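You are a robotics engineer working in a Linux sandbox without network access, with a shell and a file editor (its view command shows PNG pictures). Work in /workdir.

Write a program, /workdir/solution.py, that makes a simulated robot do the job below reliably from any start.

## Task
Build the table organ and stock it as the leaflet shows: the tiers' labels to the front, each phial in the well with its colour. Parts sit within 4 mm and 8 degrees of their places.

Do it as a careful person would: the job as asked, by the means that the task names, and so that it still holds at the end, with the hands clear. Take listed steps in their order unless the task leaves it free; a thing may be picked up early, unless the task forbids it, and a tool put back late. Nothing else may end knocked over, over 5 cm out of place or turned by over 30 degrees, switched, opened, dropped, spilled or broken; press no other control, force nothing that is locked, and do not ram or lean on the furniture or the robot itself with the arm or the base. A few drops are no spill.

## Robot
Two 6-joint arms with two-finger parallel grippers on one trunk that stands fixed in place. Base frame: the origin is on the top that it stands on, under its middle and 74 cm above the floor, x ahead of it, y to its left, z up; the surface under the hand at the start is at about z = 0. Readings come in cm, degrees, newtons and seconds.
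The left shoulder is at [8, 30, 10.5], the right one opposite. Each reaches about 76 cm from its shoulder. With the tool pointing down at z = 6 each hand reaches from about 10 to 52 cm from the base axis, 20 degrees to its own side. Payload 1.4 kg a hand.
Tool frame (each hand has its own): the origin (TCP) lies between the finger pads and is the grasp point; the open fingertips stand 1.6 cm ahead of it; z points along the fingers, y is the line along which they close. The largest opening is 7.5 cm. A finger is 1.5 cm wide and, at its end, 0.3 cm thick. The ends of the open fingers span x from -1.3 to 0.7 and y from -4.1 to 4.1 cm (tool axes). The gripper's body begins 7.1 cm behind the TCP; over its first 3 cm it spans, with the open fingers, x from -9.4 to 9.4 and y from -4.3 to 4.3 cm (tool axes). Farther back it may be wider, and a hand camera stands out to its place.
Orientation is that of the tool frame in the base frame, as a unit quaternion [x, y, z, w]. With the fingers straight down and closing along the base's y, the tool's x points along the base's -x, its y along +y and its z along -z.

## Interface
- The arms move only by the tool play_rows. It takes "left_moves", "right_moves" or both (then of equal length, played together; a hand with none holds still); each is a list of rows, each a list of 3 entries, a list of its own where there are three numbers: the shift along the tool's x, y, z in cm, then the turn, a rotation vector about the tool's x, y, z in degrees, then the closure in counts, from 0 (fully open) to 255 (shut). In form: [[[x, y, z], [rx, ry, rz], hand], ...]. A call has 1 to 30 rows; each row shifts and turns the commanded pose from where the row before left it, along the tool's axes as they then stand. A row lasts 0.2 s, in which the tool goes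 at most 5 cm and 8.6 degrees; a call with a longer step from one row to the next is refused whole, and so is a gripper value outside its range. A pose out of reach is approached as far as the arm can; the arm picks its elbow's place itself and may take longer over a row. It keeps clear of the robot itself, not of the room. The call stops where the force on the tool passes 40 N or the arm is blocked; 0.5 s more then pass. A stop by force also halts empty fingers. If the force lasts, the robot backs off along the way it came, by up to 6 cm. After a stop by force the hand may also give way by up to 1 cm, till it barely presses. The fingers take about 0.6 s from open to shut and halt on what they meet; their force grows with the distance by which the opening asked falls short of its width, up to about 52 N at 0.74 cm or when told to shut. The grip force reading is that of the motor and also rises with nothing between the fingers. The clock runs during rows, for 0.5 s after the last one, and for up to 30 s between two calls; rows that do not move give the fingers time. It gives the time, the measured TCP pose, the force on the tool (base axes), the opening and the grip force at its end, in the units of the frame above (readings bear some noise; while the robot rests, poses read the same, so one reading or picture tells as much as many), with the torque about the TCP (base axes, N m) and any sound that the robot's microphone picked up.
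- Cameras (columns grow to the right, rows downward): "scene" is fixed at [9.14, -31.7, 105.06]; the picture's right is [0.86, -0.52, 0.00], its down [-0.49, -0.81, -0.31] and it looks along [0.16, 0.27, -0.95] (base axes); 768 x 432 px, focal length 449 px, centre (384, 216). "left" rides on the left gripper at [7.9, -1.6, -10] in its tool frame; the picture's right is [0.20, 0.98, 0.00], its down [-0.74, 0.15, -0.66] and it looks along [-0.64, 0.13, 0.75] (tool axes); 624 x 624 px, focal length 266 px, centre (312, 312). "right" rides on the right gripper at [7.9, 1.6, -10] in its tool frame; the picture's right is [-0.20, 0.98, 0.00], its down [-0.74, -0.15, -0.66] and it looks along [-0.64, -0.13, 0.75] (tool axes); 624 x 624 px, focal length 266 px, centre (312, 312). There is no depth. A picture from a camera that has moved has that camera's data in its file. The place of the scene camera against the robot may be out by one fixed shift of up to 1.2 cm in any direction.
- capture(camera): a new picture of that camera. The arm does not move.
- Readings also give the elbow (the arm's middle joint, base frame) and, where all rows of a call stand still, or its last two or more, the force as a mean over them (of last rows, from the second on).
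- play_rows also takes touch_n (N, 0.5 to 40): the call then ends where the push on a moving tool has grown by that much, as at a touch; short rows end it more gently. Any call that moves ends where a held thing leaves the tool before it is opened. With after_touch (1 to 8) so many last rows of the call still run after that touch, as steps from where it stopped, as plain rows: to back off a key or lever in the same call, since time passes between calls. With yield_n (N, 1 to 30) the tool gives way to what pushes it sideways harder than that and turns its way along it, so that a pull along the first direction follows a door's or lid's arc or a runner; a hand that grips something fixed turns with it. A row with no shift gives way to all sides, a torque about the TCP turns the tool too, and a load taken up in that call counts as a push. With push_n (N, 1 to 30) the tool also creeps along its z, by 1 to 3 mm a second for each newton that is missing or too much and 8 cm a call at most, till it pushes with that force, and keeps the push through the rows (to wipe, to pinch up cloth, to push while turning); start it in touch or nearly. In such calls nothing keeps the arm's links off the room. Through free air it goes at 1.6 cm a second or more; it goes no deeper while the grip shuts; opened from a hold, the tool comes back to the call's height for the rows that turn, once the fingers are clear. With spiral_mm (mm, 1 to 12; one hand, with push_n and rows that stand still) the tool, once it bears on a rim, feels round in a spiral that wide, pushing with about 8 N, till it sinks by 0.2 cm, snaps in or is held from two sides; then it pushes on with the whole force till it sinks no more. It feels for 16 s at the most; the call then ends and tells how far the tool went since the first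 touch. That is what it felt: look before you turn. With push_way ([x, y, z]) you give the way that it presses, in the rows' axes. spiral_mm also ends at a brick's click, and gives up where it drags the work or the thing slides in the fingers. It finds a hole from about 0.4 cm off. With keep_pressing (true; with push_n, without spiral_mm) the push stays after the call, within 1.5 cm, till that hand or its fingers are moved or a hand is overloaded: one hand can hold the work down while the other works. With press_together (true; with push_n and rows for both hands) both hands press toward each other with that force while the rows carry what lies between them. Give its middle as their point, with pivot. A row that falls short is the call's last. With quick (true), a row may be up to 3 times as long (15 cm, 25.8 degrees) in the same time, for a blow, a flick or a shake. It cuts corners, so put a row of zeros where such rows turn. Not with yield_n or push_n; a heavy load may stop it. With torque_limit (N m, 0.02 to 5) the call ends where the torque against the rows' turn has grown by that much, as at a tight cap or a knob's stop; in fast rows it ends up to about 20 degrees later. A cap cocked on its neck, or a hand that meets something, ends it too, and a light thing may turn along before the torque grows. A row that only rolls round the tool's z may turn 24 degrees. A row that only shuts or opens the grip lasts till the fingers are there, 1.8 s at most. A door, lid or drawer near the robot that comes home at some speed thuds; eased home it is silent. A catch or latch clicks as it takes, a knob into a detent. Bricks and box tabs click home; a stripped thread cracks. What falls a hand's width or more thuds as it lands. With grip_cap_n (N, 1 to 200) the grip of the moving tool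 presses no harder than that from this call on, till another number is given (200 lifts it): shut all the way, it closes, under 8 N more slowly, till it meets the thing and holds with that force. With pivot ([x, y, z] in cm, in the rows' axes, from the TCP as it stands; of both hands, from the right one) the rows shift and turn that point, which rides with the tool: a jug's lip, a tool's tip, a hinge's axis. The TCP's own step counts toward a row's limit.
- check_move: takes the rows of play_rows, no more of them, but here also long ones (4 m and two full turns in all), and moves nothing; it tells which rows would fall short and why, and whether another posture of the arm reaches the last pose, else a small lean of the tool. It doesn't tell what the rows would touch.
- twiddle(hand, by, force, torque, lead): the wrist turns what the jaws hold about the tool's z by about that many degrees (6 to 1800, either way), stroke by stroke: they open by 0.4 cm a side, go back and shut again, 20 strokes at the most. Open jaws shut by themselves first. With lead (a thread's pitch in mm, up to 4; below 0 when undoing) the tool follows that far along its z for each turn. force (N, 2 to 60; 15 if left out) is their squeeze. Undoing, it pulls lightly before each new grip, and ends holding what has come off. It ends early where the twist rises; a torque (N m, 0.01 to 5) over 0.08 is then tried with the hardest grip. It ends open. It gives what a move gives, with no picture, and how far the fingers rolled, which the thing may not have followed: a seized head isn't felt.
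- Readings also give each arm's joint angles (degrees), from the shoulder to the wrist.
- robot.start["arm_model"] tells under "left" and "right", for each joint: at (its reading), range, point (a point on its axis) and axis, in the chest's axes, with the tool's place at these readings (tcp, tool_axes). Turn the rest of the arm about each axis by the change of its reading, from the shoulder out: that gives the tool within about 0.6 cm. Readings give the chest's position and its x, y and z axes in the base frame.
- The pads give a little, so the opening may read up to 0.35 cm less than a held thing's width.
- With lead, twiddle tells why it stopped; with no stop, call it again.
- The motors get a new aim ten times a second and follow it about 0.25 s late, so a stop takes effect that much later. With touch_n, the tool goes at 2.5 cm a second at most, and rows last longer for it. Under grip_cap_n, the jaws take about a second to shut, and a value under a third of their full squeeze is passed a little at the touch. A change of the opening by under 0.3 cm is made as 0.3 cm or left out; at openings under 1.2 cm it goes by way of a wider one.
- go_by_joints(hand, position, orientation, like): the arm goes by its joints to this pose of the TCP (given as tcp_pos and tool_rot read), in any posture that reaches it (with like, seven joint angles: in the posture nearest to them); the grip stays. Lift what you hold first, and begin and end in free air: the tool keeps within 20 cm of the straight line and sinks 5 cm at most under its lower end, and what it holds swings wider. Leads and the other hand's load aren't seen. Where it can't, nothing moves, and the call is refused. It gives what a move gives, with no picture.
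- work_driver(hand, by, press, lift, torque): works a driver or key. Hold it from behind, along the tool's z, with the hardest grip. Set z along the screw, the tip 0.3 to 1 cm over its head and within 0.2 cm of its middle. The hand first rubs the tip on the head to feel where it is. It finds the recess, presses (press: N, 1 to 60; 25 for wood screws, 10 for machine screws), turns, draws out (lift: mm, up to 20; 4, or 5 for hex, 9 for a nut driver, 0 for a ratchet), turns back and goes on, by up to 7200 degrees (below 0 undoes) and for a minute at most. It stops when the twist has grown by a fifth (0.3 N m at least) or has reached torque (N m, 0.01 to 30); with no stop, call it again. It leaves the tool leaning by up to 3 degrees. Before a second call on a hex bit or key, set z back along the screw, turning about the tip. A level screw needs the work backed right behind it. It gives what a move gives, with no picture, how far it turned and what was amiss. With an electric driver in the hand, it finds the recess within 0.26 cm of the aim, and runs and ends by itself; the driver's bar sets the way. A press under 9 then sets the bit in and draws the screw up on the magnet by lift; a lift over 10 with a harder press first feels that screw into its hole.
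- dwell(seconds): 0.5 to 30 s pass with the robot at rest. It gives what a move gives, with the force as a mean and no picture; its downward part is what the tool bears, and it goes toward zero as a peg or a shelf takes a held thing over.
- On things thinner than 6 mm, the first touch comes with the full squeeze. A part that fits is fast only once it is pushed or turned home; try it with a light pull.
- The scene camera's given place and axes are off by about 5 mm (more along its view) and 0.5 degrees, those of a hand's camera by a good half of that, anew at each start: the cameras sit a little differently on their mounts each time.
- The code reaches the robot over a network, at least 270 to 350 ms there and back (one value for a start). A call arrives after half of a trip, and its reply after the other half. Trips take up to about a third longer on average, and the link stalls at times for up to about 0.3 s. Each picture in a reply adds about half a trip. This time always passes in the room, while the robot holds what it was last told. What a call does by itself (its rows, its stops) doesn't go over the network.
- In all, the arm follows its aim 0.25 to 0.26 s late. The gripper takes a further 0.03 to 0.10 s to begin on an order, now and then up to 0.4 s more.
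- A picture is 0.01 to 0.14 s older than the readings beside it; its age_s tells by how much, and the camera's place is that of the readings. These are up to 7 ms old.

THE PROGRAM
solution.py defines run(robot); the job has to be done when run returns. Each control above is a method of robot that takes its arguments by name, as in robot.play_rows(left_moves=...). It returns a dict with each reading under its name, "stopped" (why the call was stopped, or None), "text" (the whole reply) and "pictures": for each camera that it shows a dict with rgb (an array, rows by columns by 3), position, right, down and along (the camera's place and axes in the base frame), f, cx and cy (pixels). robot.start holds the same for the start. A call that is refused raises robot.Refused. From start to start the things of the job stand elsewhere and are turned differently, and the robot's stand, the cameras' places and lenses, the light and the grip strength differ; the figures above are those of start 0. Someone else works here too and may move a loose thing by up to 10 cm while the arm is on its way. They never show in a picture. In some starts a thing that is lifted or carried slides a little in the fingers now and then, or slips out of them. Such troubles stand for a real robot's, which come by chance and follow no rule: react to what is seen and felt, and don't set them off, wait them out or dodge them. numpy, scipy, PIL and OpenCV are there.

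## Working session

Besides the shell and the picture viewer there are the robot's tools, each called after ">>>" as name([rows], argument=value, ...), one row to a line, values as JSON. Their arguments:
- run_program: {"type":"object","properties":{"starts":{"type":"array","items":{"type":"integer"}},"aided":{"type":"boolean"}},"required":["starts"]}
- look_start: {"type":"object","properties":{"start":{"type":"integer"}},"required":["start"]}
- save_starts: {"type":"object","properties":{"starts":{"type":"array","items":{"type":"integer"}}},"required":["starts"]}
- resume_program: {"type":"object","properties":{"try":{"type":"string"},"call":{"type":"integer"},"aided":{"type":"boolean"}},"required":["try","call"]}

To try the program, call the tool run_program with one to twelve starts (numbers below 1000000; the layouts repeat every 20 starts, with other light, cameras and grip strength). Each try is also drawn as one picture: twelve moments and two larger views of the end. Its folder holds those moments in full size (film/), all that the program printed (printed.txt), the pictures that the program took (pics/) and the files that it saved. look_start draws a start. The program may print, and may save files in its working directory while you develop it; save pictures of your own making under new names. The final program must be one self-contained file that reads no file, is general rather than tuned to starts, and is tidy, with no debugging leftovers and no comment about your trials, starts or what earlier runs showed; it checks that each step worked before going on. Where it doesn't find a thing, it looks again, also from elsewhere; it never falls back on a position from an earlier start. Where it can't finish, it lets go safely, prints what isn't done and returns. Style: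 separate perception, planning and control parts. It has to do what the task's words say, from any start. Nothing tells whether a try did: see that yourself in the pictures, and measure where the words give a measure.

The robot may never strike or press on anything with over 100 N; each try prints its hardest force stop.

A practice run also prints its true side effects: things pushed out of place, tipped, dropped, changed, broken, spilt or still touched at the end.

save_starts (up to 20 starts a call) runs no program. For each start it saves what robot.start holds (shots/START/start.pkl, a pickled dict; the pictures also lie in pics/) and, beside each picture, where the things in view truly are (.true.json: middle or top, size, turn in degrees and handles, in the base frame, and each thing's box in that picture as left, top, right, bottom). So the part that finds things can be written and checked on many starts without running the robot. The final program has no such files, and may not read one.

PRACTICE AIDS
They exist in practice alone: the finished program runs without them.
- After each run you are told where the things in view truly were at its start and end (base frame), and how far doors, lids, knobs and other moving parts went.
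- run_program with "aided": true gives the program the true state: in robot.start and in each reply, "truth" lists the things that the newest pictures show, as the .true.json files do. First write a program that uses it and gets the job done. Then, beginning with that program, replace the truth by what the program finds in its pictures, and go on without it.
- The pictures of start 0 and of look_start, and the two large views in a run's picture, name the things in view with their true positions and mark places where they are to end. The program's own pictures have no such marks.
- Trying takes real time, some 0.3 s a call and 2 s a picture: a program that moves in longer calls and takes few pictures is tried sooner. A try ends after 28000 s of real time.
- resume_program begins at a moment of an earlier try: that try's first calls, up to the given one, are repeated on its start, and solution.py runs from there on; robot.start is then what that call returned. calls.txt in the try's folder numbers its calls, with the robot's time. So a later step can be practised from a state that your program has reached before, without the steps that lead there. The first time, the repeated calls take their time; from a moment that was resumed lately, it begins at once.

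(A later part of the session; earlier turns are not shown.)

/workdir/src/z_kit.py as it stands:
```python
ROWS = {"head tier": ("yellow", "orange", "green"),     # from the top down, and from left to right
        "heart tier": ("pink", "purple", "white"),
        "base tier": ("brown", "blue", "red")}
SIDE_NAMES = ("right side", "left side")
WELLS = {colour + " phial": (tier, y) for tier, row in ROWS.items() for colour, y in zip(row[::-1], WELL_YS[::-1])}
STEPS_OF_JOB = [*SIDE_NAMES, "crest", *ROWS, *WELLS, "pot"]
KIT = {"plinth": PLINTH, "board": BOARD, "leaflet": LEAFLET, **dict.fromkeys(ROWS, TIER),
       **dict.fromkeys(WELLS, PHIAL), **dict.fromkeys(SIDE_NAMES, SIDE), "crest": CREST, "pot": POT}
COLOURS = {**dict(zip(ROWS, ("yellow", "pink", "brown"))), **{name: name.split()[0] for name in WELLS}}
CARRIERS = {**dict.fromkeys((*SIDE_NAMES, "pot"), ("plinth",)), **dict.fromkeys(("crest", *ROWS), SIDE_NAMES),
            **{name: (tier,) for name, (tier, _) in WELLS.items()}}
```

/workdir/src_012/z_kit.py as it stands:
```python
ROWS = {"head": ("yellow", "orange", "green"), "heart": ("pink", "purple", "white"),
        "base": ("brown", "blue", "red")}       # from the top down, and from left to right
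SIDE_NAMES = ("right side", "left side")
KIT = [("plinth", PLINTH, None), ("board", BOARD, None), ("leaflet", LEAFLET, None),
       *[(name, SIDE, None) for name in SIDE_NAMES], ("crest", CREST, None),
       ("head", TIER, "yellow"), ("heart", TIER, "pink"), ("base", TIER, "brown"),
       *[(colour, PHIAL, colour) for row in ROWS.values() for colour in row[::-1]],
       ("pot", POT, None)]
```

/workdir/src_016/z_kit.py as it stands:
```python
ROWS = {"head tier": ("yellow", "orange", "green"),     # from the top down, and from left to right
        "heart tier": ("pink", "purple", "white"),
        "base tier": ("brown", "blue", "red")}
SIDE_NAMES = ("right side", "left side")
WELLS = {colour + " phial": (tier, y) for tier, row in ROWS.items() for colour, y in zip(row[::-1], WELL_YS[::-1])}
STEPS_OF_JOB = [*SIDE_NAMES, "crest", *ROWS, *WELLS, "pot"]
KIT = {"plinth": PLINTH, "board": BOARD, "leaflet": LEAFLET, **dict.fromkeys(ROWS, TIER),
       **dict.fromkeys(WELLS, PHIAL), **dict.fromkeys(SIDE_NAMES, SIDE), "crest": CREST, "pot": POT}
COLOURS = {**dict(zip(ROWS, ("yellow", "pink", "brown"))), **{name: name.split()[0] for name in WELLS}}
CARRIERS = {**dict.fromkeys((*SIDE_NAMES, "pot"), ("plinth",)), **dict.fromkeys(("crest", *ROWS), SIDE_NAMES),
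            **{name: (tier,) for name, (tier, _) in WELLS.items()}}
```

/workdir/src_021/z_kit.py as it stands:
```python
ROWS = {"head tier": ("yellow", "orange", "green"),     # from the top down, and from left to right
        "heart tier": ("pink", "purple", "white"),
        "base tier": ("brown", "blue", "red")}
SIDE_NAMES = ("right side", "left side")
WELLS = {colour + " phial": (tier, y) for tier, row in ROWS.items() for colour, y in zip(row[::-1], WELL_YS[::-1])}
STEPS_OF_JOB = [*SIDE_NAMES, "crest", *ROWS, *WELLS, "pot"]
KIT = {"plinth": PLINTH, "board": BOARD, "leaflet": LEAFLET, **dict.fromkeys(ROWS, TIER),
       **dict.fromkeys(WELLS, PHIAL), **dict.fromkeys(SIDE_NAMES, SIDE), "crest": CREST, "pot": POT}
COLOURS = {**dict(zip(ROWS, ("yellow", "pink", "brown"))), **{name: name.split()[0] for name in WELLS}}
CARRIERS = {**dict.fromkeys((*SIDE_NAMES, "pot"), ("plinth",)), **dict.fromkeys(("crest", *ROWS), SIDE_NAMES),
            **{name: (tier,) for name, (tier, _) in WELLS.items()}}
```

```bash
cd /workdir; ls; wc -l src/*.py; cat build.sh; free -m
```

```text
G.json
an.py
ba.py
ba2.py
build.sh
cl.py
cs.py
d1.py
db.py
db2.py
dev_solution.py
ed.py
es.py
g1.py
g2.py
g3.py
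geo.py
gp.py
hg.py
ke.py
ke2.py
lb.py
lf.py
lg.sh
lib0.py
m.py
mock.py
ov.py
peek.py
pics
pq.py
pq2.py
q.py
rl.py
runs
shots
solution.py
src
src_011
src_012
src_016
src_021
start0
sv.py
t1.py
ta.py
tab.py
tb.py
tf.py
tp.py
tq.py
tr.py
ts.py
tt.py
v
vw.py
ways.py
   105 src/a_geometry.py
   464 src/b_models.py
    91 src/c_world.py
   551 src/d_perception.py
   232 src/d_search.py
    27 src/dev_log.py
    11 src/dev_truth.py
   360 src/e_planning.py
   457 src/f_control.py
   121 src/g_job.py
    13 src/z_kit.py
  2432 total
#!/bin/bash
# build.sh [final | RUNPREFIX CALL]
cd /workdir/src
cat a_geometry.py b_models.py z_kit.py dev_log.py c_world.py d_perception.py $(ls d_search.py 2>/dev/null) e_planning.py f_control.py g_job.py > ../dev_solution.py
cd ..
if [ "$1" = final ]; then grep -v '#DEV' dev_solution.py > solution.py; else cp dev_solution.py solution.py; fi
if [ -n "$2" ]; then python -c "
import glob;f=glob.glob('runs/$1*/state_$2.pkl')[0];open('solution.py','a').write('\nDEV_N=$2\nDEV_STATE='+repr(open(f,'rb').read())+'\n');print(f)"; fi
python -c "import solution"
               total        used        free      shared  buff/cache   available
Mem:            3984         351        3349          13         512        3633
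Swap:              0           0           0
```

```bash
cd /workdir; cat src/a_geometry.py src/b_models.py src/z_kit.py
```

```text
"""Builds the table organ and stocks it as the leaflet shows.

The hand cameras find the parts by their edges and colours. One Kalman filter tracks the
parts together with the errors of the two arms. A planner picks grips and paths that are
clear, and each part is seated by touch and looked at afterwards.
Lengths are in cm, poses are 4 x 4 matrices in the base frame.
"""
from collections import namedtuple
from contextlib import suppress
from functools import cached_property, lru_cache, partial

import cv2
import numpy as np
from scipy.optimize import linear_sum_assignment
from scipy.spatial.transform import Rotation

RANDOM = np.random.default_rng(1)

# ======================================================================================
# Geometry
# ======================================================================================

X, Y, Z = 0, 1, 2
POINT_DOWN = np.diag([-1.0, 1.0, -1.0, 1.0])


def shift(x=0.0, y=0.0, z=0.0):
    """Translation; like all helpers here, it takes arrays as well."""
    offset = np.stack(np.broadcast_arrays(x, y, z), -1)
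    pose = np.tile(np.eye(4), offset.shape[:-1] + (1, 1))
    pose[..., :3, 3] = offset
    return pose


def turn(axis, degrees):
    angle = np.radians(degrees)
    i, j = (axis + 1) % 3, (axis + 2) % 3
    pose = np.tile(np.eye(4), np.shape(angle) + (1, 1))
    pose[..., i, i] = pose[..., j, j] = np.cos(angle)
    pose[..., j, i] = np.sin(angle)
    pose[..., i, j] = -np.sin(angle)
    return pose


def frame(rotation, position):
    pose = np.eye(4)
    pose[:3, :3] = Rotation.from_matrix(rotation).as_matrix()
    pose[:3, 3] = position
    return pose


def inverse(pose):
    back = pose.copy()
    back[..., :3, :3] = pose[..., :3, :3].swapaxes(-1, -2)
    back[..., :3, 3:] = -back[..., :3, :3] @ pose[..., :3, 3:]
    return back


def carry(pose, points):
    return points @ pose[..., :3, :3].swapaxes(-1, -2) + pose[..., None, :3, 3]


def nudge(pose, twist):
    """Shifts a pose and turns it about its own origin; the twist is in the outer axes."""
    twist = np.asarray(twist, float)
    rotation = Rotation.from_rotvec(twist[..., 3:].reshape(-1, 3)).as_matrix()
    rotation = rotation.reshape(twist.shape[:-1] + (3, 3)) @ pose[..., :3, :3]
    moved = np.tile(np.eye(4), rotation.shape[:-2] + (1, 1))
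    moved[..., :3, :3] = rotation
    moved[..., :3, 3] = pose[..., :3, 3] + twist[..., :3]
    return moved


def twist_between(start, end):
    rotation = end[..., :3, :3] @ start[..., :3, :3].swapaxes(-1, -2)
    angle = Rotation.from_matrix(rotation.reshape(-1, 3, 3)).as_rotvec()
    offset = end[..., :3, 3] - start[..., :3, 3]
    return np.concatenate([offset, angle.reshape(offset.shape)], -1)


def straight(start, end, step):
    """Poses along the straight way from start to end, at most so many cm and a few degrees apart."""
    twist = twist_between(start, end)
    count = 1 + int(max(length(twist[:3]) / step, length(twist[3:]) / min(step / 6, 0.07)))
    return nudge(start, np.arange(1, count + 1)[:, None] / count * twist)


def spread(cm, degrees):
    """Six standard deviations of a twist."""
    return np.r_[np.broadcast_to(cm, 3), np.radians(np.broadcast_to(degrees, 3))]


def length(vectors):
    return np.linalg.norm(vectors, axis=-1)


def unit(vectors):
    return vectors / (length(vectors)[..., None] + 1e-12)


def tool_pose(point, heading, tilt):
    """The fingers point down at the point, leaning by tilt toward the heading."""
    return shift(*point) @ turn(Z, heading) @ turn(Y, -np.asarray(tilt)) @ POINT_DOWN


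# ======================================================================================
# Models of the kit and of the robot
# ======================================================================================

# The tool's pose on the part, the part's width there, the opening to come in with, a cost,
# and the way (tool axes) along which the open hand leaves.
Grip = namedtuple("Grip", "pose width opening cost away", defaults=[(0, 0, -5.5)])


STEP = 0.15     # between the samples on an edge

# Brightness, red over green and blue over green, all as logarithms.
PAINTS = {"wood": (4.75, 0.33, -0.48), "dark wood": (4.5, 0.35, -0.27), "black": (4.0, 0.17, -0.12),
          "white": (5.4, 0.07, -0.11), "yellow": (5.05, 0.17, -0.87), "orange": (4.95, 0.52, -0.6),
          "green": (4.7, -0.4, -0.54), "pink": (5.15, 0.44, 0.03), "purple": (4.85, 0.35, 0.4),
          "brown": (4.6, 0.36, -0.3), "blue": (4.8, -0.22, 0.32), "red": (4.65, 0.9, -0.17)}


class Shape:
    """A part in its own frame: origin at the middle of its foot, front toward -x."""

    def __init__(self, name):
        self.name = name
        self.points = np.zeros((0, 3))      # samples on the edges
        self.tangents = np.zeros((0, 3))
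        self.outlines = np.zeros((0, 4))    # samples on round sides: axis point, +-radius
        self.boxes = np.zeros((0, 2, 3))    # solids: low and high corner
        self.drums = np.zeros((0, 5))       # solids: x, y, radius, bottom, top
        self.spots = np.zeros((0, 3))       # points on the faces, with their paints
        self.paints = []
        self.grips = []
        self.twins = np.eye(4)[None]        # turns that leave the part as it was
        self.rests = [np.eye(4)]            # the ways it can lie on a level top, upright first
        self.racks = []                     # where the board has a rack for it
        self.keys = np.zeros((1, 3))        # the points that have to meet its seat
        self.way_in = shift(z=[0.35, -0.5])  # poses from the rim of its seat; the first is in free air
        self.ledge = 0                      # how far over its seat a wider piece of it has to pass the rim
        self.round = False
        self.delicate = False               # its seat gives way: no pushing, and the other hand watches
        self.squeeze = 200

    def add_edge(self, points, tangents):
        self.points = np.vstack([self.points, points])
        self.tangents = np.vstack([self.tangents, np.broadcast_to(tangents, points.shape)])

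    def line(self, start, end):
        start, way = np.array(start, float), np.subtract(end, start)
        count = max(2, round(length(way) / STEP))
        self.add_edge(start + (np.arange(count)[:, None] + 0.5) / count * way, unit(way))

    def loop(self, corners):
        for start, end in zip(corners, corners[1:] + corners[:1]):
            self.line(start, end)

    def rectangle(self, xs, ys, z):
        self.loop([(xs[i], ys[j], z) for i, j in ((0, 0), (1, 0), (1, 1), (0, 1))])

    def circle(self, x, y, z, radius):
        angle = np.linspace(0, 2 * np.pi, round(2 * np.pi * radius / STEP), endpoint=False)
        out = np.c_[np.cos(angle), np.sin(angle), 0 * angle]
        self.add_edge([x, y, z] + radius * out, np.cross([0, 0, 1], out))

    def box(self, xs, ys, zs):
        self.boxes = np.vstack([self.boxes, np.sort(np.transpose([xs, ys, zs]), 0)[None]])

    def block(self, xs, ys, zs):
        self.box(xs, ys, zs)
        for z in zs:
            self.rectangle(xs, ys, z)
        for x in xs:
            for y in ys:
                self.line((x, y, zs[0]), (x, y, zs[1]))

    def drum(self, x, y, radius, zs, outlined=False):
        self.drums = np.vstack([self.drums, (x, y, radius, *zs)])
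        if outlined:
            heights = np.arange(zs[0] + STEP / 2, zs[1], STEP)
            self.outlines = np.vstack([self.outlines, [(x, y, z, way * radius)
                                                       for way in (-1, 1) for z in heights]])

    def paint(self, name, xs, ys, zs):
        spots = np.stack(np.meshgrid(xs, ys, zs), -1).reshape(-1, 3)
        self.spots = np.vstack([self.spots, spots])
        self.paints += [name] * len(spots)

    def paint_round(self, name, radius, zs):
        for angle in np.arange(12) * np.pi / 6:
            self.paint(name, radius * np.cos(angle), radius * np.sin(angle), zs)

    def finish(self, *lying):
        reach = self.drums[:, 2:3]
        corners = np.vstack([self.boxes.reshape(-1, 3), self.points,
                             np.c_[self.drums[:, :2] - reach, self.drums[:, 3]],
                             np.c_[self.drums[:, :2] + reach, self.drums[:, 4]]])
        limits = np.transpose([corners.min(0), corners.max(0)])
        self.corners = np.stack(np.meshgrid(*limits), -1).reshape(-1, 3)
        self.middle = limits.mean(1)
        self.radius = length(self.corners - self.middle).max()
        inner = RANDOM.uniform(*limits.T, (3000, 3))
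        self.core = inner[self.distance(inner) < -0.3][:30]
        self.rests += [self.grounded(attitude) for attitude in lying]
        return self

    def grounded(self, poses):
        """The poses, raised or lowered till the part just touches z = 0."""
        return shift(z=-carry(poses, self.corners)[..., Z].min(-1)) @ poses

    def edges_from(self, eye):
        """Edge samples and their tangents, with the outlines as seen from the eye."""
        toward, radius = eye[:2] - self.outlines[:, :2], self.outlines[:, 3:]
        sine = np.minimum(abs(radius) / length(toward)[:, None], 1)
        toward = unit(toward)
        rim = self.outlines[:, :3].copy()
        rim[:, :2] += abs(radius) * sine * toward
        rim[:, :2] += radius * np.sqrt(1 - sine ** 2) * toward[:, ::-1] * [1, -1]
        return (np.vstack([self.points, rim]),
                np.vstack([self.tangents, np.tile([0, 0, 1.0], (len(rim), 1))]))

    def hides(self, eye, points, skin=0.04):
        """Which of the points lie behind this part as seen from the eye."""
        ray = points - eye
        end = 1 - 0.1 / length(ray)[:, None]
        with np.errstate(all="ignore"):
            low = (self.boxes[:, 0] + skin - eye) / ray[:, None]
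            high = (self.boxes[:, 1] - skin - eye) / ray[:, None]
            enter, leave = np.minimum(low, high).max(2), np.maximum(low, high).min(2)
            hidden = ((enter < leave) & (enter < end) & (leave > 0)).any(1)
            offset = eye[:2] - self.drums[:, :2]
            a, b = (ray[:, :2] ** 2).sum(1)[:, None], ray[:, :2] @ offset.T
            root = np.sqrt(b * b - a * ((offset ** 2).sum(1) - (self.drums[:, 2] - skin) ** 2))
            low = (self.drums[:, 3] + skin - eye[2]) / ray[:, 2:]
            high = (self.drums[:, 4] - skin - eye[2]) / ray[:, 2:]
            enter = np.maximum((-b - root) / a, np.minimum(low, high))
            leave = np.minimum((-b + root) / a, np.maximum(low, high))
            return hidden | ((enter < leave) & (enter < end) & (leave > 0)).any(1)

    def distance(self, points):
        """Signed distance of the points from the solids."""
        x, y, z = np.ascontiguousarray(points.T)
        nearest = np.full(len(points), np.inf)
        outside = [[np.maximum(lo - v, v - hi) for v, lo, hi in zip((x, y, z), *box)]
                   for box in self.boxes]
        outside += [[np.hypot(x - cx, y - cy) - radius, np.maximum(bottom - z, z - top)]
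                    for cx, cy, radius, bottom, top in self.drums]
        for parts in outside:
            away = np.sqrt(sum(np.maximum(part, 0) ** 2 for part in parts))
            nearest = np.minimum(nearest, away + np.minimum(np.maximum.reduce(parts), 0))
        return nearest

    @cached_property
    def hull(self):
        """Balls that stand for the part while it is carried."""
        axes = [np.linspace(lo, hi, int((hi - lo) / 1.5) + 2)
                for lo, hi in zip(self.corners.min(0), self.corners.max(0))]
        inner = np.stack(np.meshgrid(*axes), -1).reshape(-1, 3)
        points = np.vstack([inner[self.distance(inner) < 0.05], self.points[::12]])
        return np.c_[points, np.zeros(len(points))]


BOARD_TOP = 1.2
PLINTH_TOP = 1.59
CHANNEL_X, CHANNEL_Y, CHANNEL_TOP = 2.0, 8.8, 2.76
RING_X, RING_TOP = -9.19, 2.39
STEPS = ((-8.48, 2.38), (-3.57, 4.96), (1.44, 7.57))     # front edge and height
PIN_XS, PIN_HEIGHT = (-6.2, -1.19, 3.82), 1.43
POST_X, POST_TOP, FORK_X, FORK_BOTTOM, SLOT = 6.34, 14.98, 7.41, 12.52, 0.87
COLLAR_BOTTOM = 1.42
TIER_TOP, WELL_FLOOR, WELL_YS = 1.67, 0.5, (5.0, 0.0, -5.0)
RACK_X, SIDE_RACK_YS, CREST_RACK_Y = 1.0, (14.5, 19.0), -14.5
LEAFLET_LEAN = 29.2
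FOOT = 0.03     # a part's rounded bottom edge shows this far up


def board_shape():
    """The work board with its racks, in the frame of the plinth that stands on it."""
    shape = Shape("board")
    shape.rectangle((-12.48, 14.31), (-39.3, 40.9), FOOT)
    shape.box((-12.48, 14.31), (-39.3, 40.9), (-BOARD_TOP, 0))
    for y, gap in zip((*SIDE_RACK_YS, CREST_RACK_Y), (0.74, 0.74, 0.62)):
        for way in (-1, 1):
            ys = (y + way * gap, y + way * (gap + 0.51))
            shape.box((RACK_X - 6, RACK_X + 6), ys, (0, 1.2))
            shape.rectangle((RACK_X - 6, RACK_X + 6), ys, 1.2)
    return shape.finish()


def plinth_shape():
    shape = Shape("plinth")
    shape.block((-11.43, 11.35), (-10.95, 10.95), (FOOT, PLINTH_TOP))
    ends, inner = (CHANNEL_X - 9.1, CHANNEL_X + 9.1), (CHANNEL_X - 8.54, CHANNEL_X + 8.54)
    for y in (-CHANNEL_Y, CHANNEL_Y):
        for z in (PLINTH_TOP, CHANNEL_TOP):
            shape.rectangle(ends, (y - 1.24, y + 1.24), z)
        for way in (-1, 1):
            shape.line((inner[0], y + way * 0.54, 2.58), (inner[1], y + way * 0.54, 2.58))
            shape.box(ends, (y + way * 0.54, y + way * 1.24), (PLINTH_TOP, 2.58))
            shape.box(ends, (y + way * 0.9, y + way * 1.24), (PLINTH_TOP, CHANNEL_TOP))
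        for xs in zip(ends, inner):
            shape.line((xs[1], y - 0.54, 2.72), (xs[1], y + 0.54, 2.72))
            shape.box(xs, (y - 1.24, y + 1.24), (PLINTH_TOP, CHANNEL_TOP))
    for z, radius in ((RING_TOP, 1.56), (RING_TOP, 1.72), (PLINTH_TOP, 1.72)):
        shape.circle(RING_X, 0, z, radius)
    shape.drum(RING_X, 0, 1.71, (PLINTH_TOP, RING_TOP))
    shape.paint("dark wood", (-4, 0, 4, 8), (-5, 0, 5), PLINTH_TOP)
    shape.paint("dark wood", -9.3, (-9, -7, -4, 4, 7, 9), PLINTH_TOP)
    return shape.finish()


def leaflet_shape():
    """The sheet lies in the y-z plane of this frame; its stand is behind it."""
    shape = Shape("leaflet")
    shape.loop([(0, -21.1, 0), (0, 21.1, 0), (0, 21.1, 30.15), (0, -21.1, 30.15)])
    for depth, bottom in ((1, 0), (4, 2), (9, 5), (14, 7.6)):
        shape.box((0, depth), (-21.1, 21.1), (bottom, 30.15 - 0.5 * bottom))
    shape.paint("white", -0.05, np.linspace(-19, 19, 9), (0.5, 29.7))
    shape.paint("white", -0.05, (-20.6, 20.6), np.linspace(3, 27, 6))
    shape.rests = [shift(z=0.2) @ turn(Y, LEAFLET_LEAN)]
    return shape.finish()


def side_shape():
    shape = Shape("side")
    fronts = [x for x, _ in STEPS] + [POST_X]
    slot = (FORK_X - SLOT / 2, FORK_X + SLOT / 2)
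    profile = [(-8.48, FOOT)]
    for (x, z), back, pin in zip(STEPS, fronts[1:], PIN_XS):
        profile += [(x, z), (back, z)]
        shape.box((x, 8.48), (-0.485, 0.485), (0, z))
        shape.drum(pin, 0, 0.345, (z, z + 1.2), outlined=True)
        for height, radius in ((0, 0.345), (1.28, 0.345), (PIN_HEIGHT, 0.2)):
            shape.circle(pin, 0, z + height, radius)
        shape.paint("wood", (x + 1.2, x + 3.6), (-0.5, 0.5), (z - 0.7, z / 2 + 0.6))
        shape.paint("wood", (x + 0.8, x + 4), 0, z)
        shape.paint("wood", x, 0, z - 0.6)
    profile += [(POST_X, POST_TOP), (slot[0], POST_TOP), (slot[0], FORK_BOTTOM),
                (slot[1], FORK_BOTTOM), (slot[1], POST_TOP), (8.48, POST_TOP), (8.48, FOOT)]
    for y in (-0.485, 0.485):
        shape.loop([(x, y, z) for x, z in profile])
    for x, z in profile:
        shape.line((x, -0.45, z), (x, 0.45, z))
    shape.box((POST_X, 8.48), (-0.485, 0.485), (0, FORK_BOTTOM))
    for xs in ((POST_X, slot[0]), (slot[1], 8.48)):
        shape.box(xs, (-0.485, 0.485), (0, POST_TOP))
    shape.paint("wood", FORK_X, (-0.5, 0.5), (3, 6, 9, 11.5))
    shape.paint("wood", POST_X, 0, (9.5, 12))
    shape.keys = np.array([(-8.5, 0, 0), (8.5, 0, 0)])
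    shape.racks = [shift(RACK_X, y) @ turn(Z, way) for y in SIDE_RACK_YS for way in (0, 180)]
    # The channel's ends have no lead-in: the heel goes in first and slides back to the wall.
    x, z, pitch = np.transpose([(-0.35, 0.35, 3), (-0.35, -0.5, 3), (0.2, -0.5, 3), (0.2, -0.5, 0)])
    shape.way_in = shift(8.5 + x, 0, z) @ turn(Y, pitch) @ shift(-8.5)
    # By the top step; by the post from the front or from behind; across the post when it lies flat.
    for x, z, heading, cost in ((2.9, 5.7, 0, 0), (3.4, 6.1, 0, 0.3), (FORK_X, 11.8, 0, 4), (FORK_X, 11.8, 180, 4)):
        for tilt in range(25 if z < 7 else 15, 61, 5):
            shape.grips.append(Grip(tool_pose((x, 0, z), heading, tilt), 0.94, 2.6, cost + abs(tilt - 35) / 20))
    for heading in (-90, 90):
        for tilt in (-45, -52, -60):
            tips = tool_pose((FORK_X, 0, 10.9), heading, tilt)
            shape.grips.append(Grip(tips @ shift(z=-1.75), 2.1, 3.8, 8, (0, 0, -3.5)))
    return shape.finish(turn(X, 90), turn(X, -90))


def crest_shape():
    shape = Shape("crest")
    shape.block((-0.363, 0.363), (-10.34, 10.34), (0.08, 4.35))
    for way in (-1, 1):
        shape.block((-0.67, 0.67), (way * 7.57, way * 8.12), (COLLAR_BOTTOM, 4.36))
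    shape.paint("dark wood", (-0.38, 0.38), (-9.4, -6.8, 6.8, 9.4), (1.8, 3.2))
    shape.paint("dark wood", (-0.38, 0.38), (-4, 0, 4), 3.9)
    shape.paint("dark wood", 0, np.linspace(-6, 6, 5), 4.3)
    shape.twins = turn(Z, np.array([0, 180]))
    shape.racks = [shift(RACK_X, CREST_RACK_Y) @ turn(Z, 90)]
    shape.delicate = True
    # Leaning forward, it dips its front edge into the forks, bears on their front prongs and slides down them.
    lean, gap, dip = np.transpose([(25, 0.6, 0), (25, 0.3, 0.45), (25, -0.3, 0.45), (25, -1.3, 0.3),
                                   (12, -1.3, 0.35), (8, -1.1, 0.8), (0, -0.3, 0.95)])
    shape.way_in = shift(-SLOT / 2) @ turn(Y, -lean) @ shift(gap + 0.363, 0, -dip)
    shape.ledge = POST_TOP - FORK_BOTTOM - COLLAR_BOTTOM
    shape.keys = np.array([(0, -CHANNEL_Y, 0), (0, CHANNEL_Y, 0)])
    for y, z, cost in ((0, 3.4, 0), (1.5, 3.3, 0.6), (-3, 3.3, 1.5)):
        for tilt in range(10, 61, 5):
            pose = tool_pose((0, y, z), 90, tilt)
            shape.grips.append(Grip(pose, 0.72, 2.6, cost + abs(tilt - 30) / 20, 3.4 * pose[Z, :3]))
    # By its top and bottom edges, when it lies flat.
    for heading in (-90, 90):
        for tilt in (10, 20, 30, 40):
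            tips = shift(0.05, 0, 2.2) @ turn(Y, -90) @ tool_pose((0, 0, 0), heading, tilt)
            shape.grips.append(Grip(tips @ shift(z=-1.55), 4.3, 5.8, 8, (0, 0, -3.5)))
    return shape.finish(turn(Y, 90))


def tier_shape():
    shape = Shape("tier")
    shape.block((-2.3, 2.3), (-10, 10), (FOOT, TIER_TOP))
    for y in (-CHANNEL_Y, CHANNEL_Y):
        shape.circle(0, y, TIER_TOP, 0.4)
    for y in WELL_YS:
        shape.circle(0, y, TIER_TOP, 1.4)
    shape.paint("own", (-1.6, 0, 1.6), (-7.4, -2.5, 2.5, 7.4), TIER_TOP)
    shape.paint("own", (-1.5, 1.5), (-9.3, 9.3), (0, TIER_TOP))
    shape.paint("own", (-2.3, 2.3), (-9, 9), 0.8)
    shape.keys = np.array([(0, -CHANNEL_Y, 0), (0, CHANNEL_Y, 0)])
    # A finger in each of two wells; one in the middle well and one on the front; right across.
    for x, y, headings, width, opening, cost in (
            (0, -2.5, (0, 180), 2.1, 3.9, 0), (0, 2.5, (0, 180), 2.1, 3.9, 0),
            (-1.75, 0, (-90, 90), 0.8, 2.6, 1.5), (0, 0, (-90, 90), 4.55, 6.0, 0)):
        for heading in headings:
            for tilt in (10, 15, 20, 25, 30):
                tips = tool_pose((x, y, WELL_FLOOR + 0.42), heading, tilt)
                shape.grips.append(Grip(tips @ shift(0.05, 0, -1.55), width, opening,
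                                        cost + abs(tilt - 20) / 15, (0, 0, -3.5)))
    return shape.finish(turn(Y, 90), turn(Y, 180), turn(Y, 270))


def round_grips(shape, heights, width):
    """Grips at each lean, from straight above to that for a piece that lies on its side."""
    shape.round, shape.squeeze = True, 35
    shape.twins = turn(Z, np.arange(0, 360, 10))
    for height, cost in heights:
        for tilt in [*range(15, 66, 5), *range(80, 131, 10), -60, -70, -80]:
            pose = tool_pose((0, 0, height), 0, tilt) @ shift(z=-0.4 if 0 < tilt < 55 else -0.75)
            shape.grips.append(Grip(pose, width, width + 1.55, cost + min(abs(tilt - 30), 40) / 20))


def phial_shape():
    shape = Shape("phial")
    shape.drum(0, 0, 1.35, (0.13, 3.61), outlined=True)
    shape.drum(0, 0, 1.05, (4.29, 5.92), outlined=True)
    shape.drum(0, 0, 1.05, (3.4, 4.5))
    for z, radius in ((0.13, 1.35), (1.27, 1.35), (4.29, 1.05), (5.92, 1.05)):
        shape.circle(0, 0, z, radius)
    shape.paint("own", (-0.45, 0, 0.45), (-0.45, 0, 0.45), 5.95)
    shape.paint_round("own", 1.06, 5.1)
    shape.paint_round("black", 1.36, 0.65)
    round_grips(shape, ((2.9, 0), (3.2, 0.3)), 2.65)
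    return shape.finish(turn(Y, 90))


def pot_shape():
    shape = Shape("pot")
    shape.drum(0, 0, 1.4, (0, 3.39), outlined=True)
    for z, radius in ((FOOT, 1.4), (3.39, 1.4), (3.39, 1.15)):
        shape.circle(0, 0, z, radius)
    shape.drum(0, 0, 0.6, (3.39, 6.1))
    shape.paint_round("white", 1.43, (0.9, 2.5))
    shape.paint_round("black", 0.88, 3.4)
    shape.paint("white", (-0.2, 0.2), (-0.2, 0.2), 6.1)
    shape.paint("white", (-0.6, 0.6), (-0.6, 0.6), -0.01)
    round_grips(shape, ((2.4, 0), (2.7, 0.3)), 2.7)
    return shape.finish(turn(Y, 90))


BOARD, PLINTH, LEAFLET = board_shape(), plinth_shape(), leaflet_shape()
SIDE, CREST, TIER, PHIAL, POT = side_shape(), crest_shape(), tier_shape(), phial_shape(), pot_shape()

# Cuts through a finger: z, near and far x, thickness (tool axes).
FINGER = ((1.55, 0.8, -0.55, 0.3), (0.8, 0.8, -1.2, 0.33), (0, 0.8, -1.8, 0.42),
          (-0.7, 0.8, -2.35, 0.55), (-1.4, 0.8, -2.9, 0.7), (-2.5, 0.7, -3.8, 1.25),
          (-3.8, 0.6, -5.5, 1.85), (-5.1, 0.5, -7.9, 2.5), (-6.3, 0.5, -9.2, 2.5))


def hand_balls(opening, sign):
    """Balls (centre, radius) that stand for the hand; sign is -1 for the left one."""
    balls = []
    for z, near, far, thickness in FINGER:
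        for x in np.linspace(near, far, round((near - far) / (1 - z / 6)) + 1):
            for y in (opening / 2, opening / 2 + thickness):
                balls += [(x, y, z, 0), (x, -y, z, 0)]
    for x in np.linspace(-8.7, -0.9, 6):
        balls += [(x, y, -7.3, 0.9) for y in np.linspace(-3.6, 3.6, 5)]
    balls += [(x, y, -9.4, 2.2) for x in (-7.6, -4.8, -2) for y in (-2.5, 0, 2.5)]
    balls += [(-4.4, 0, -17.5, 9), (8.73, 1.7 * sign, -11.2, 2.3)]
    balls += [(x, 0.2 * x * sign, -12, 1.3) for x in (2, 4, 6)]
    return np.array(balls)


def finger_outline(opening):
    """The edges of the open fingers that the hand's camera sees."""
    shape = Shape("fingers")
    near = ((0.81, 0.1, 1.55), (0.81, 0.65, -1.36), (0.51, 2.5, -5.14), (0.51, 2.5, -6.3))
    far = ((0.81, 0, 1.55), (-0.53, 0, 1.55), (-2.19, 0, -0.5), (-3.22, 0, -2.1), (-4.34, 0, -3.7))
    for way in (-1, 1):
        for chain in (near, far):
            chain = (np.array(chain) + [0, opening / 2, 0]) * [1, way, 1]
            for start, end in zip(chain, chain[1:]):
                shape.line(start, end)
    return shape.finish()


def fixture_shape():
    """The camera pole between the arms, and the arms' feet."""
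    shape = Shape("fixtures")
    shape.drum(2, 0, 5, (0, 60))
    for y in (-30, 30):
        shape.drum(6, y, 6, (0, 15))
    return shape.finish()


def hand_shape(sway):
    """The other hand, with room for it to sway."""
    shape = Shape("hand")
    shape.box((-10, 1), (-6.5, 6.5), (-7, 1.6))
    shape.box((-14 - sway, 11 + sway), (-6 - sway, 6 + sway), (-27, -7 + sway))
    return shape.finish()


FIXTURES, IDLE_HAND, BUSY_HAND = fixture_shape(), hand_shape(0), hand_shape(2.5)


class Linkage:
    """One arm's kinematics. The left arm (sign -1) is the mirror image of the right one."""

    UPPER, FORE, BEND, WRIST = 26.4, 25.22, -13.76, 7.4
    SHOULDER, HAND = np.array([2.0, 10.5]), np.array([4.4, 0.0, 16.65])
    LOW = np.array([-110, -80, 28, -87, 12, -117])
    HIGH = np.array([110, 110, 160, 87, 168, 117])

    def __init__(self, sign):
        self.sign = sign
        self.foot = np.array([6.0, -30.0 * sign, 0.0])

    def links(self, joints):
        """Shoulder, elbow, pitch joint and wrist as (reach, height), and the last link's angle."""
        angles = np.cumsum(joints[..., 1:4], -1) + [0, self.BEND, 0]
        steps = np.stack([np.sin(np.radians(angles)), np.cos(np.radians(angles))], -1)
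        steps = steps * [[self.UPPER], [self.FORE], [self.WRIST]]
        steps = np.concatenate([0 * steps[..., :1, :] + self.SHOULDER, steps], -2)
        return np.cumsum(steps, -2), angles[..., 2]

    def forward(self, joints):
        points, pitch = self.links(joints)
        return (shift(*self.foot) @ turn(Z, self.sign * joints[..., 0])
                @ shift(points[..., 3, 0], 0, points[..., 3, 1]) @ turn(Y, pitch)
                @ turn(X, self.sign * (joints[..., 4] - 90))
                @ turn(Z, self.sign * joints[..., 5]) @ shift(*self.HAND))

    def backward(self, tool):
        """Joint angles for a tool pose; out of reach, the elbow comes out below its range."""
        wrist = tool[..., :3, 3] - tool[..., :3, :3] @ self.HAND - self.foot
        swing = np.degrees(np.arctan2(wrist[..., Y], wrist[..., X]))
        axes = turn(Z, -swing) @ tool
        pitch = np.arctan2(axes[..., 0, 2], axes[..., 2, 2]) % (2 * np.pi)
        yaw = -np.degrees(np.arcsin(np.clip(axes[..., 1, 2], -1, 1)))
        roll = np.degrees(np.arctan2(axes[..., 1, 0], axes[..., 1, 1]))
        out = length(wrist[..., :2]) - self.WRIST * np.sin(pitch) - self.SHOULDER[0]
        up = wrist[..., Z] - self.WRIST * np.cos(pitch) - self.SHOULDER[1]
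        cosine = (out ** 2 + up ** 2 - self.UPPER ** 2 - self.FORE ** 2) / (2 * self.UPPER * self.FORE)
        fold = np.arccos(np.clip(cosine, -1, 1))
        lean = np.degrees(np.arctan2(out, up) - np.arctan2(
            self.FORE * np.sin(fold), self.UPPER + self.FORE * np.cos(fold)))
        elbow = np.degrees(fold) - self.BEND
        return np.stack([self.sign * swing, lean, elbow, np.degrees(pitch) - lean - elbow,
                         90 + self.sign * yaw, self.sign * roll], -1)

    def margin(self, joints):
        """Degrees left to the nearest end of a joint's useful range."""
        return np.minimum(joints - self.LOW, self.HIGH - joints).min(-1)

    def gravity_levers(self, joints):
        """How far the hand's weight sinks per turn of each joint, in units of 30 cm a radian."""
        probes = joints[..., None, :] + np.vstack([np.zeros(6), np.eye(6)])
        height = (self.forward(probes) @ [-4, 0, -11, 1])[..., Z]
        return np.degrees(height[..., :1] - height[..., 1:]) / 30


ROWS = {"head tier": ("yellow", "orange", "green"),     # from the top down, and from left to right
        "heart tier": ("pink", "purple", "white"),
        "base tier": ("brown", "blue", "red")}
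SIDE_NAMES = ("right side", "left side")
WELLS = {colour + " phial": (tier, y) for tier, row in ROWS.items() for colour, y in zip(row[::-1], WELL_YS[::-1])}
STEPS_OF_JOB = [*SIDE_NAMES, "crest", *ROWS, *WELLS, "pot"]
KIT = {"plinth": PLINTH, "board": BOARD, "leaflet": LEAFLET, **dict.fromkeys(ROWS, TIER),
       **dict.fromkeys(WELLS, PHIAL), **dict.fromkeys(SIDE_NAMES, SIDE), "crest": CREST, "pot": POT}
COLOURS = {**dict(zip(ROWS, ("yellow", "pink", "brown"))), **{name: name.split()[0] for name in WELLS}}
CARRIERS = {**dict.fromkeys((*SIDE_NAMES, "pot"), ("plinth",)), **dict.fromkeys(("crest", *ROWS), SIDE_NAMES),
            **{name: (tier,) for name, (tier, _) in WELLS.items()}}
```

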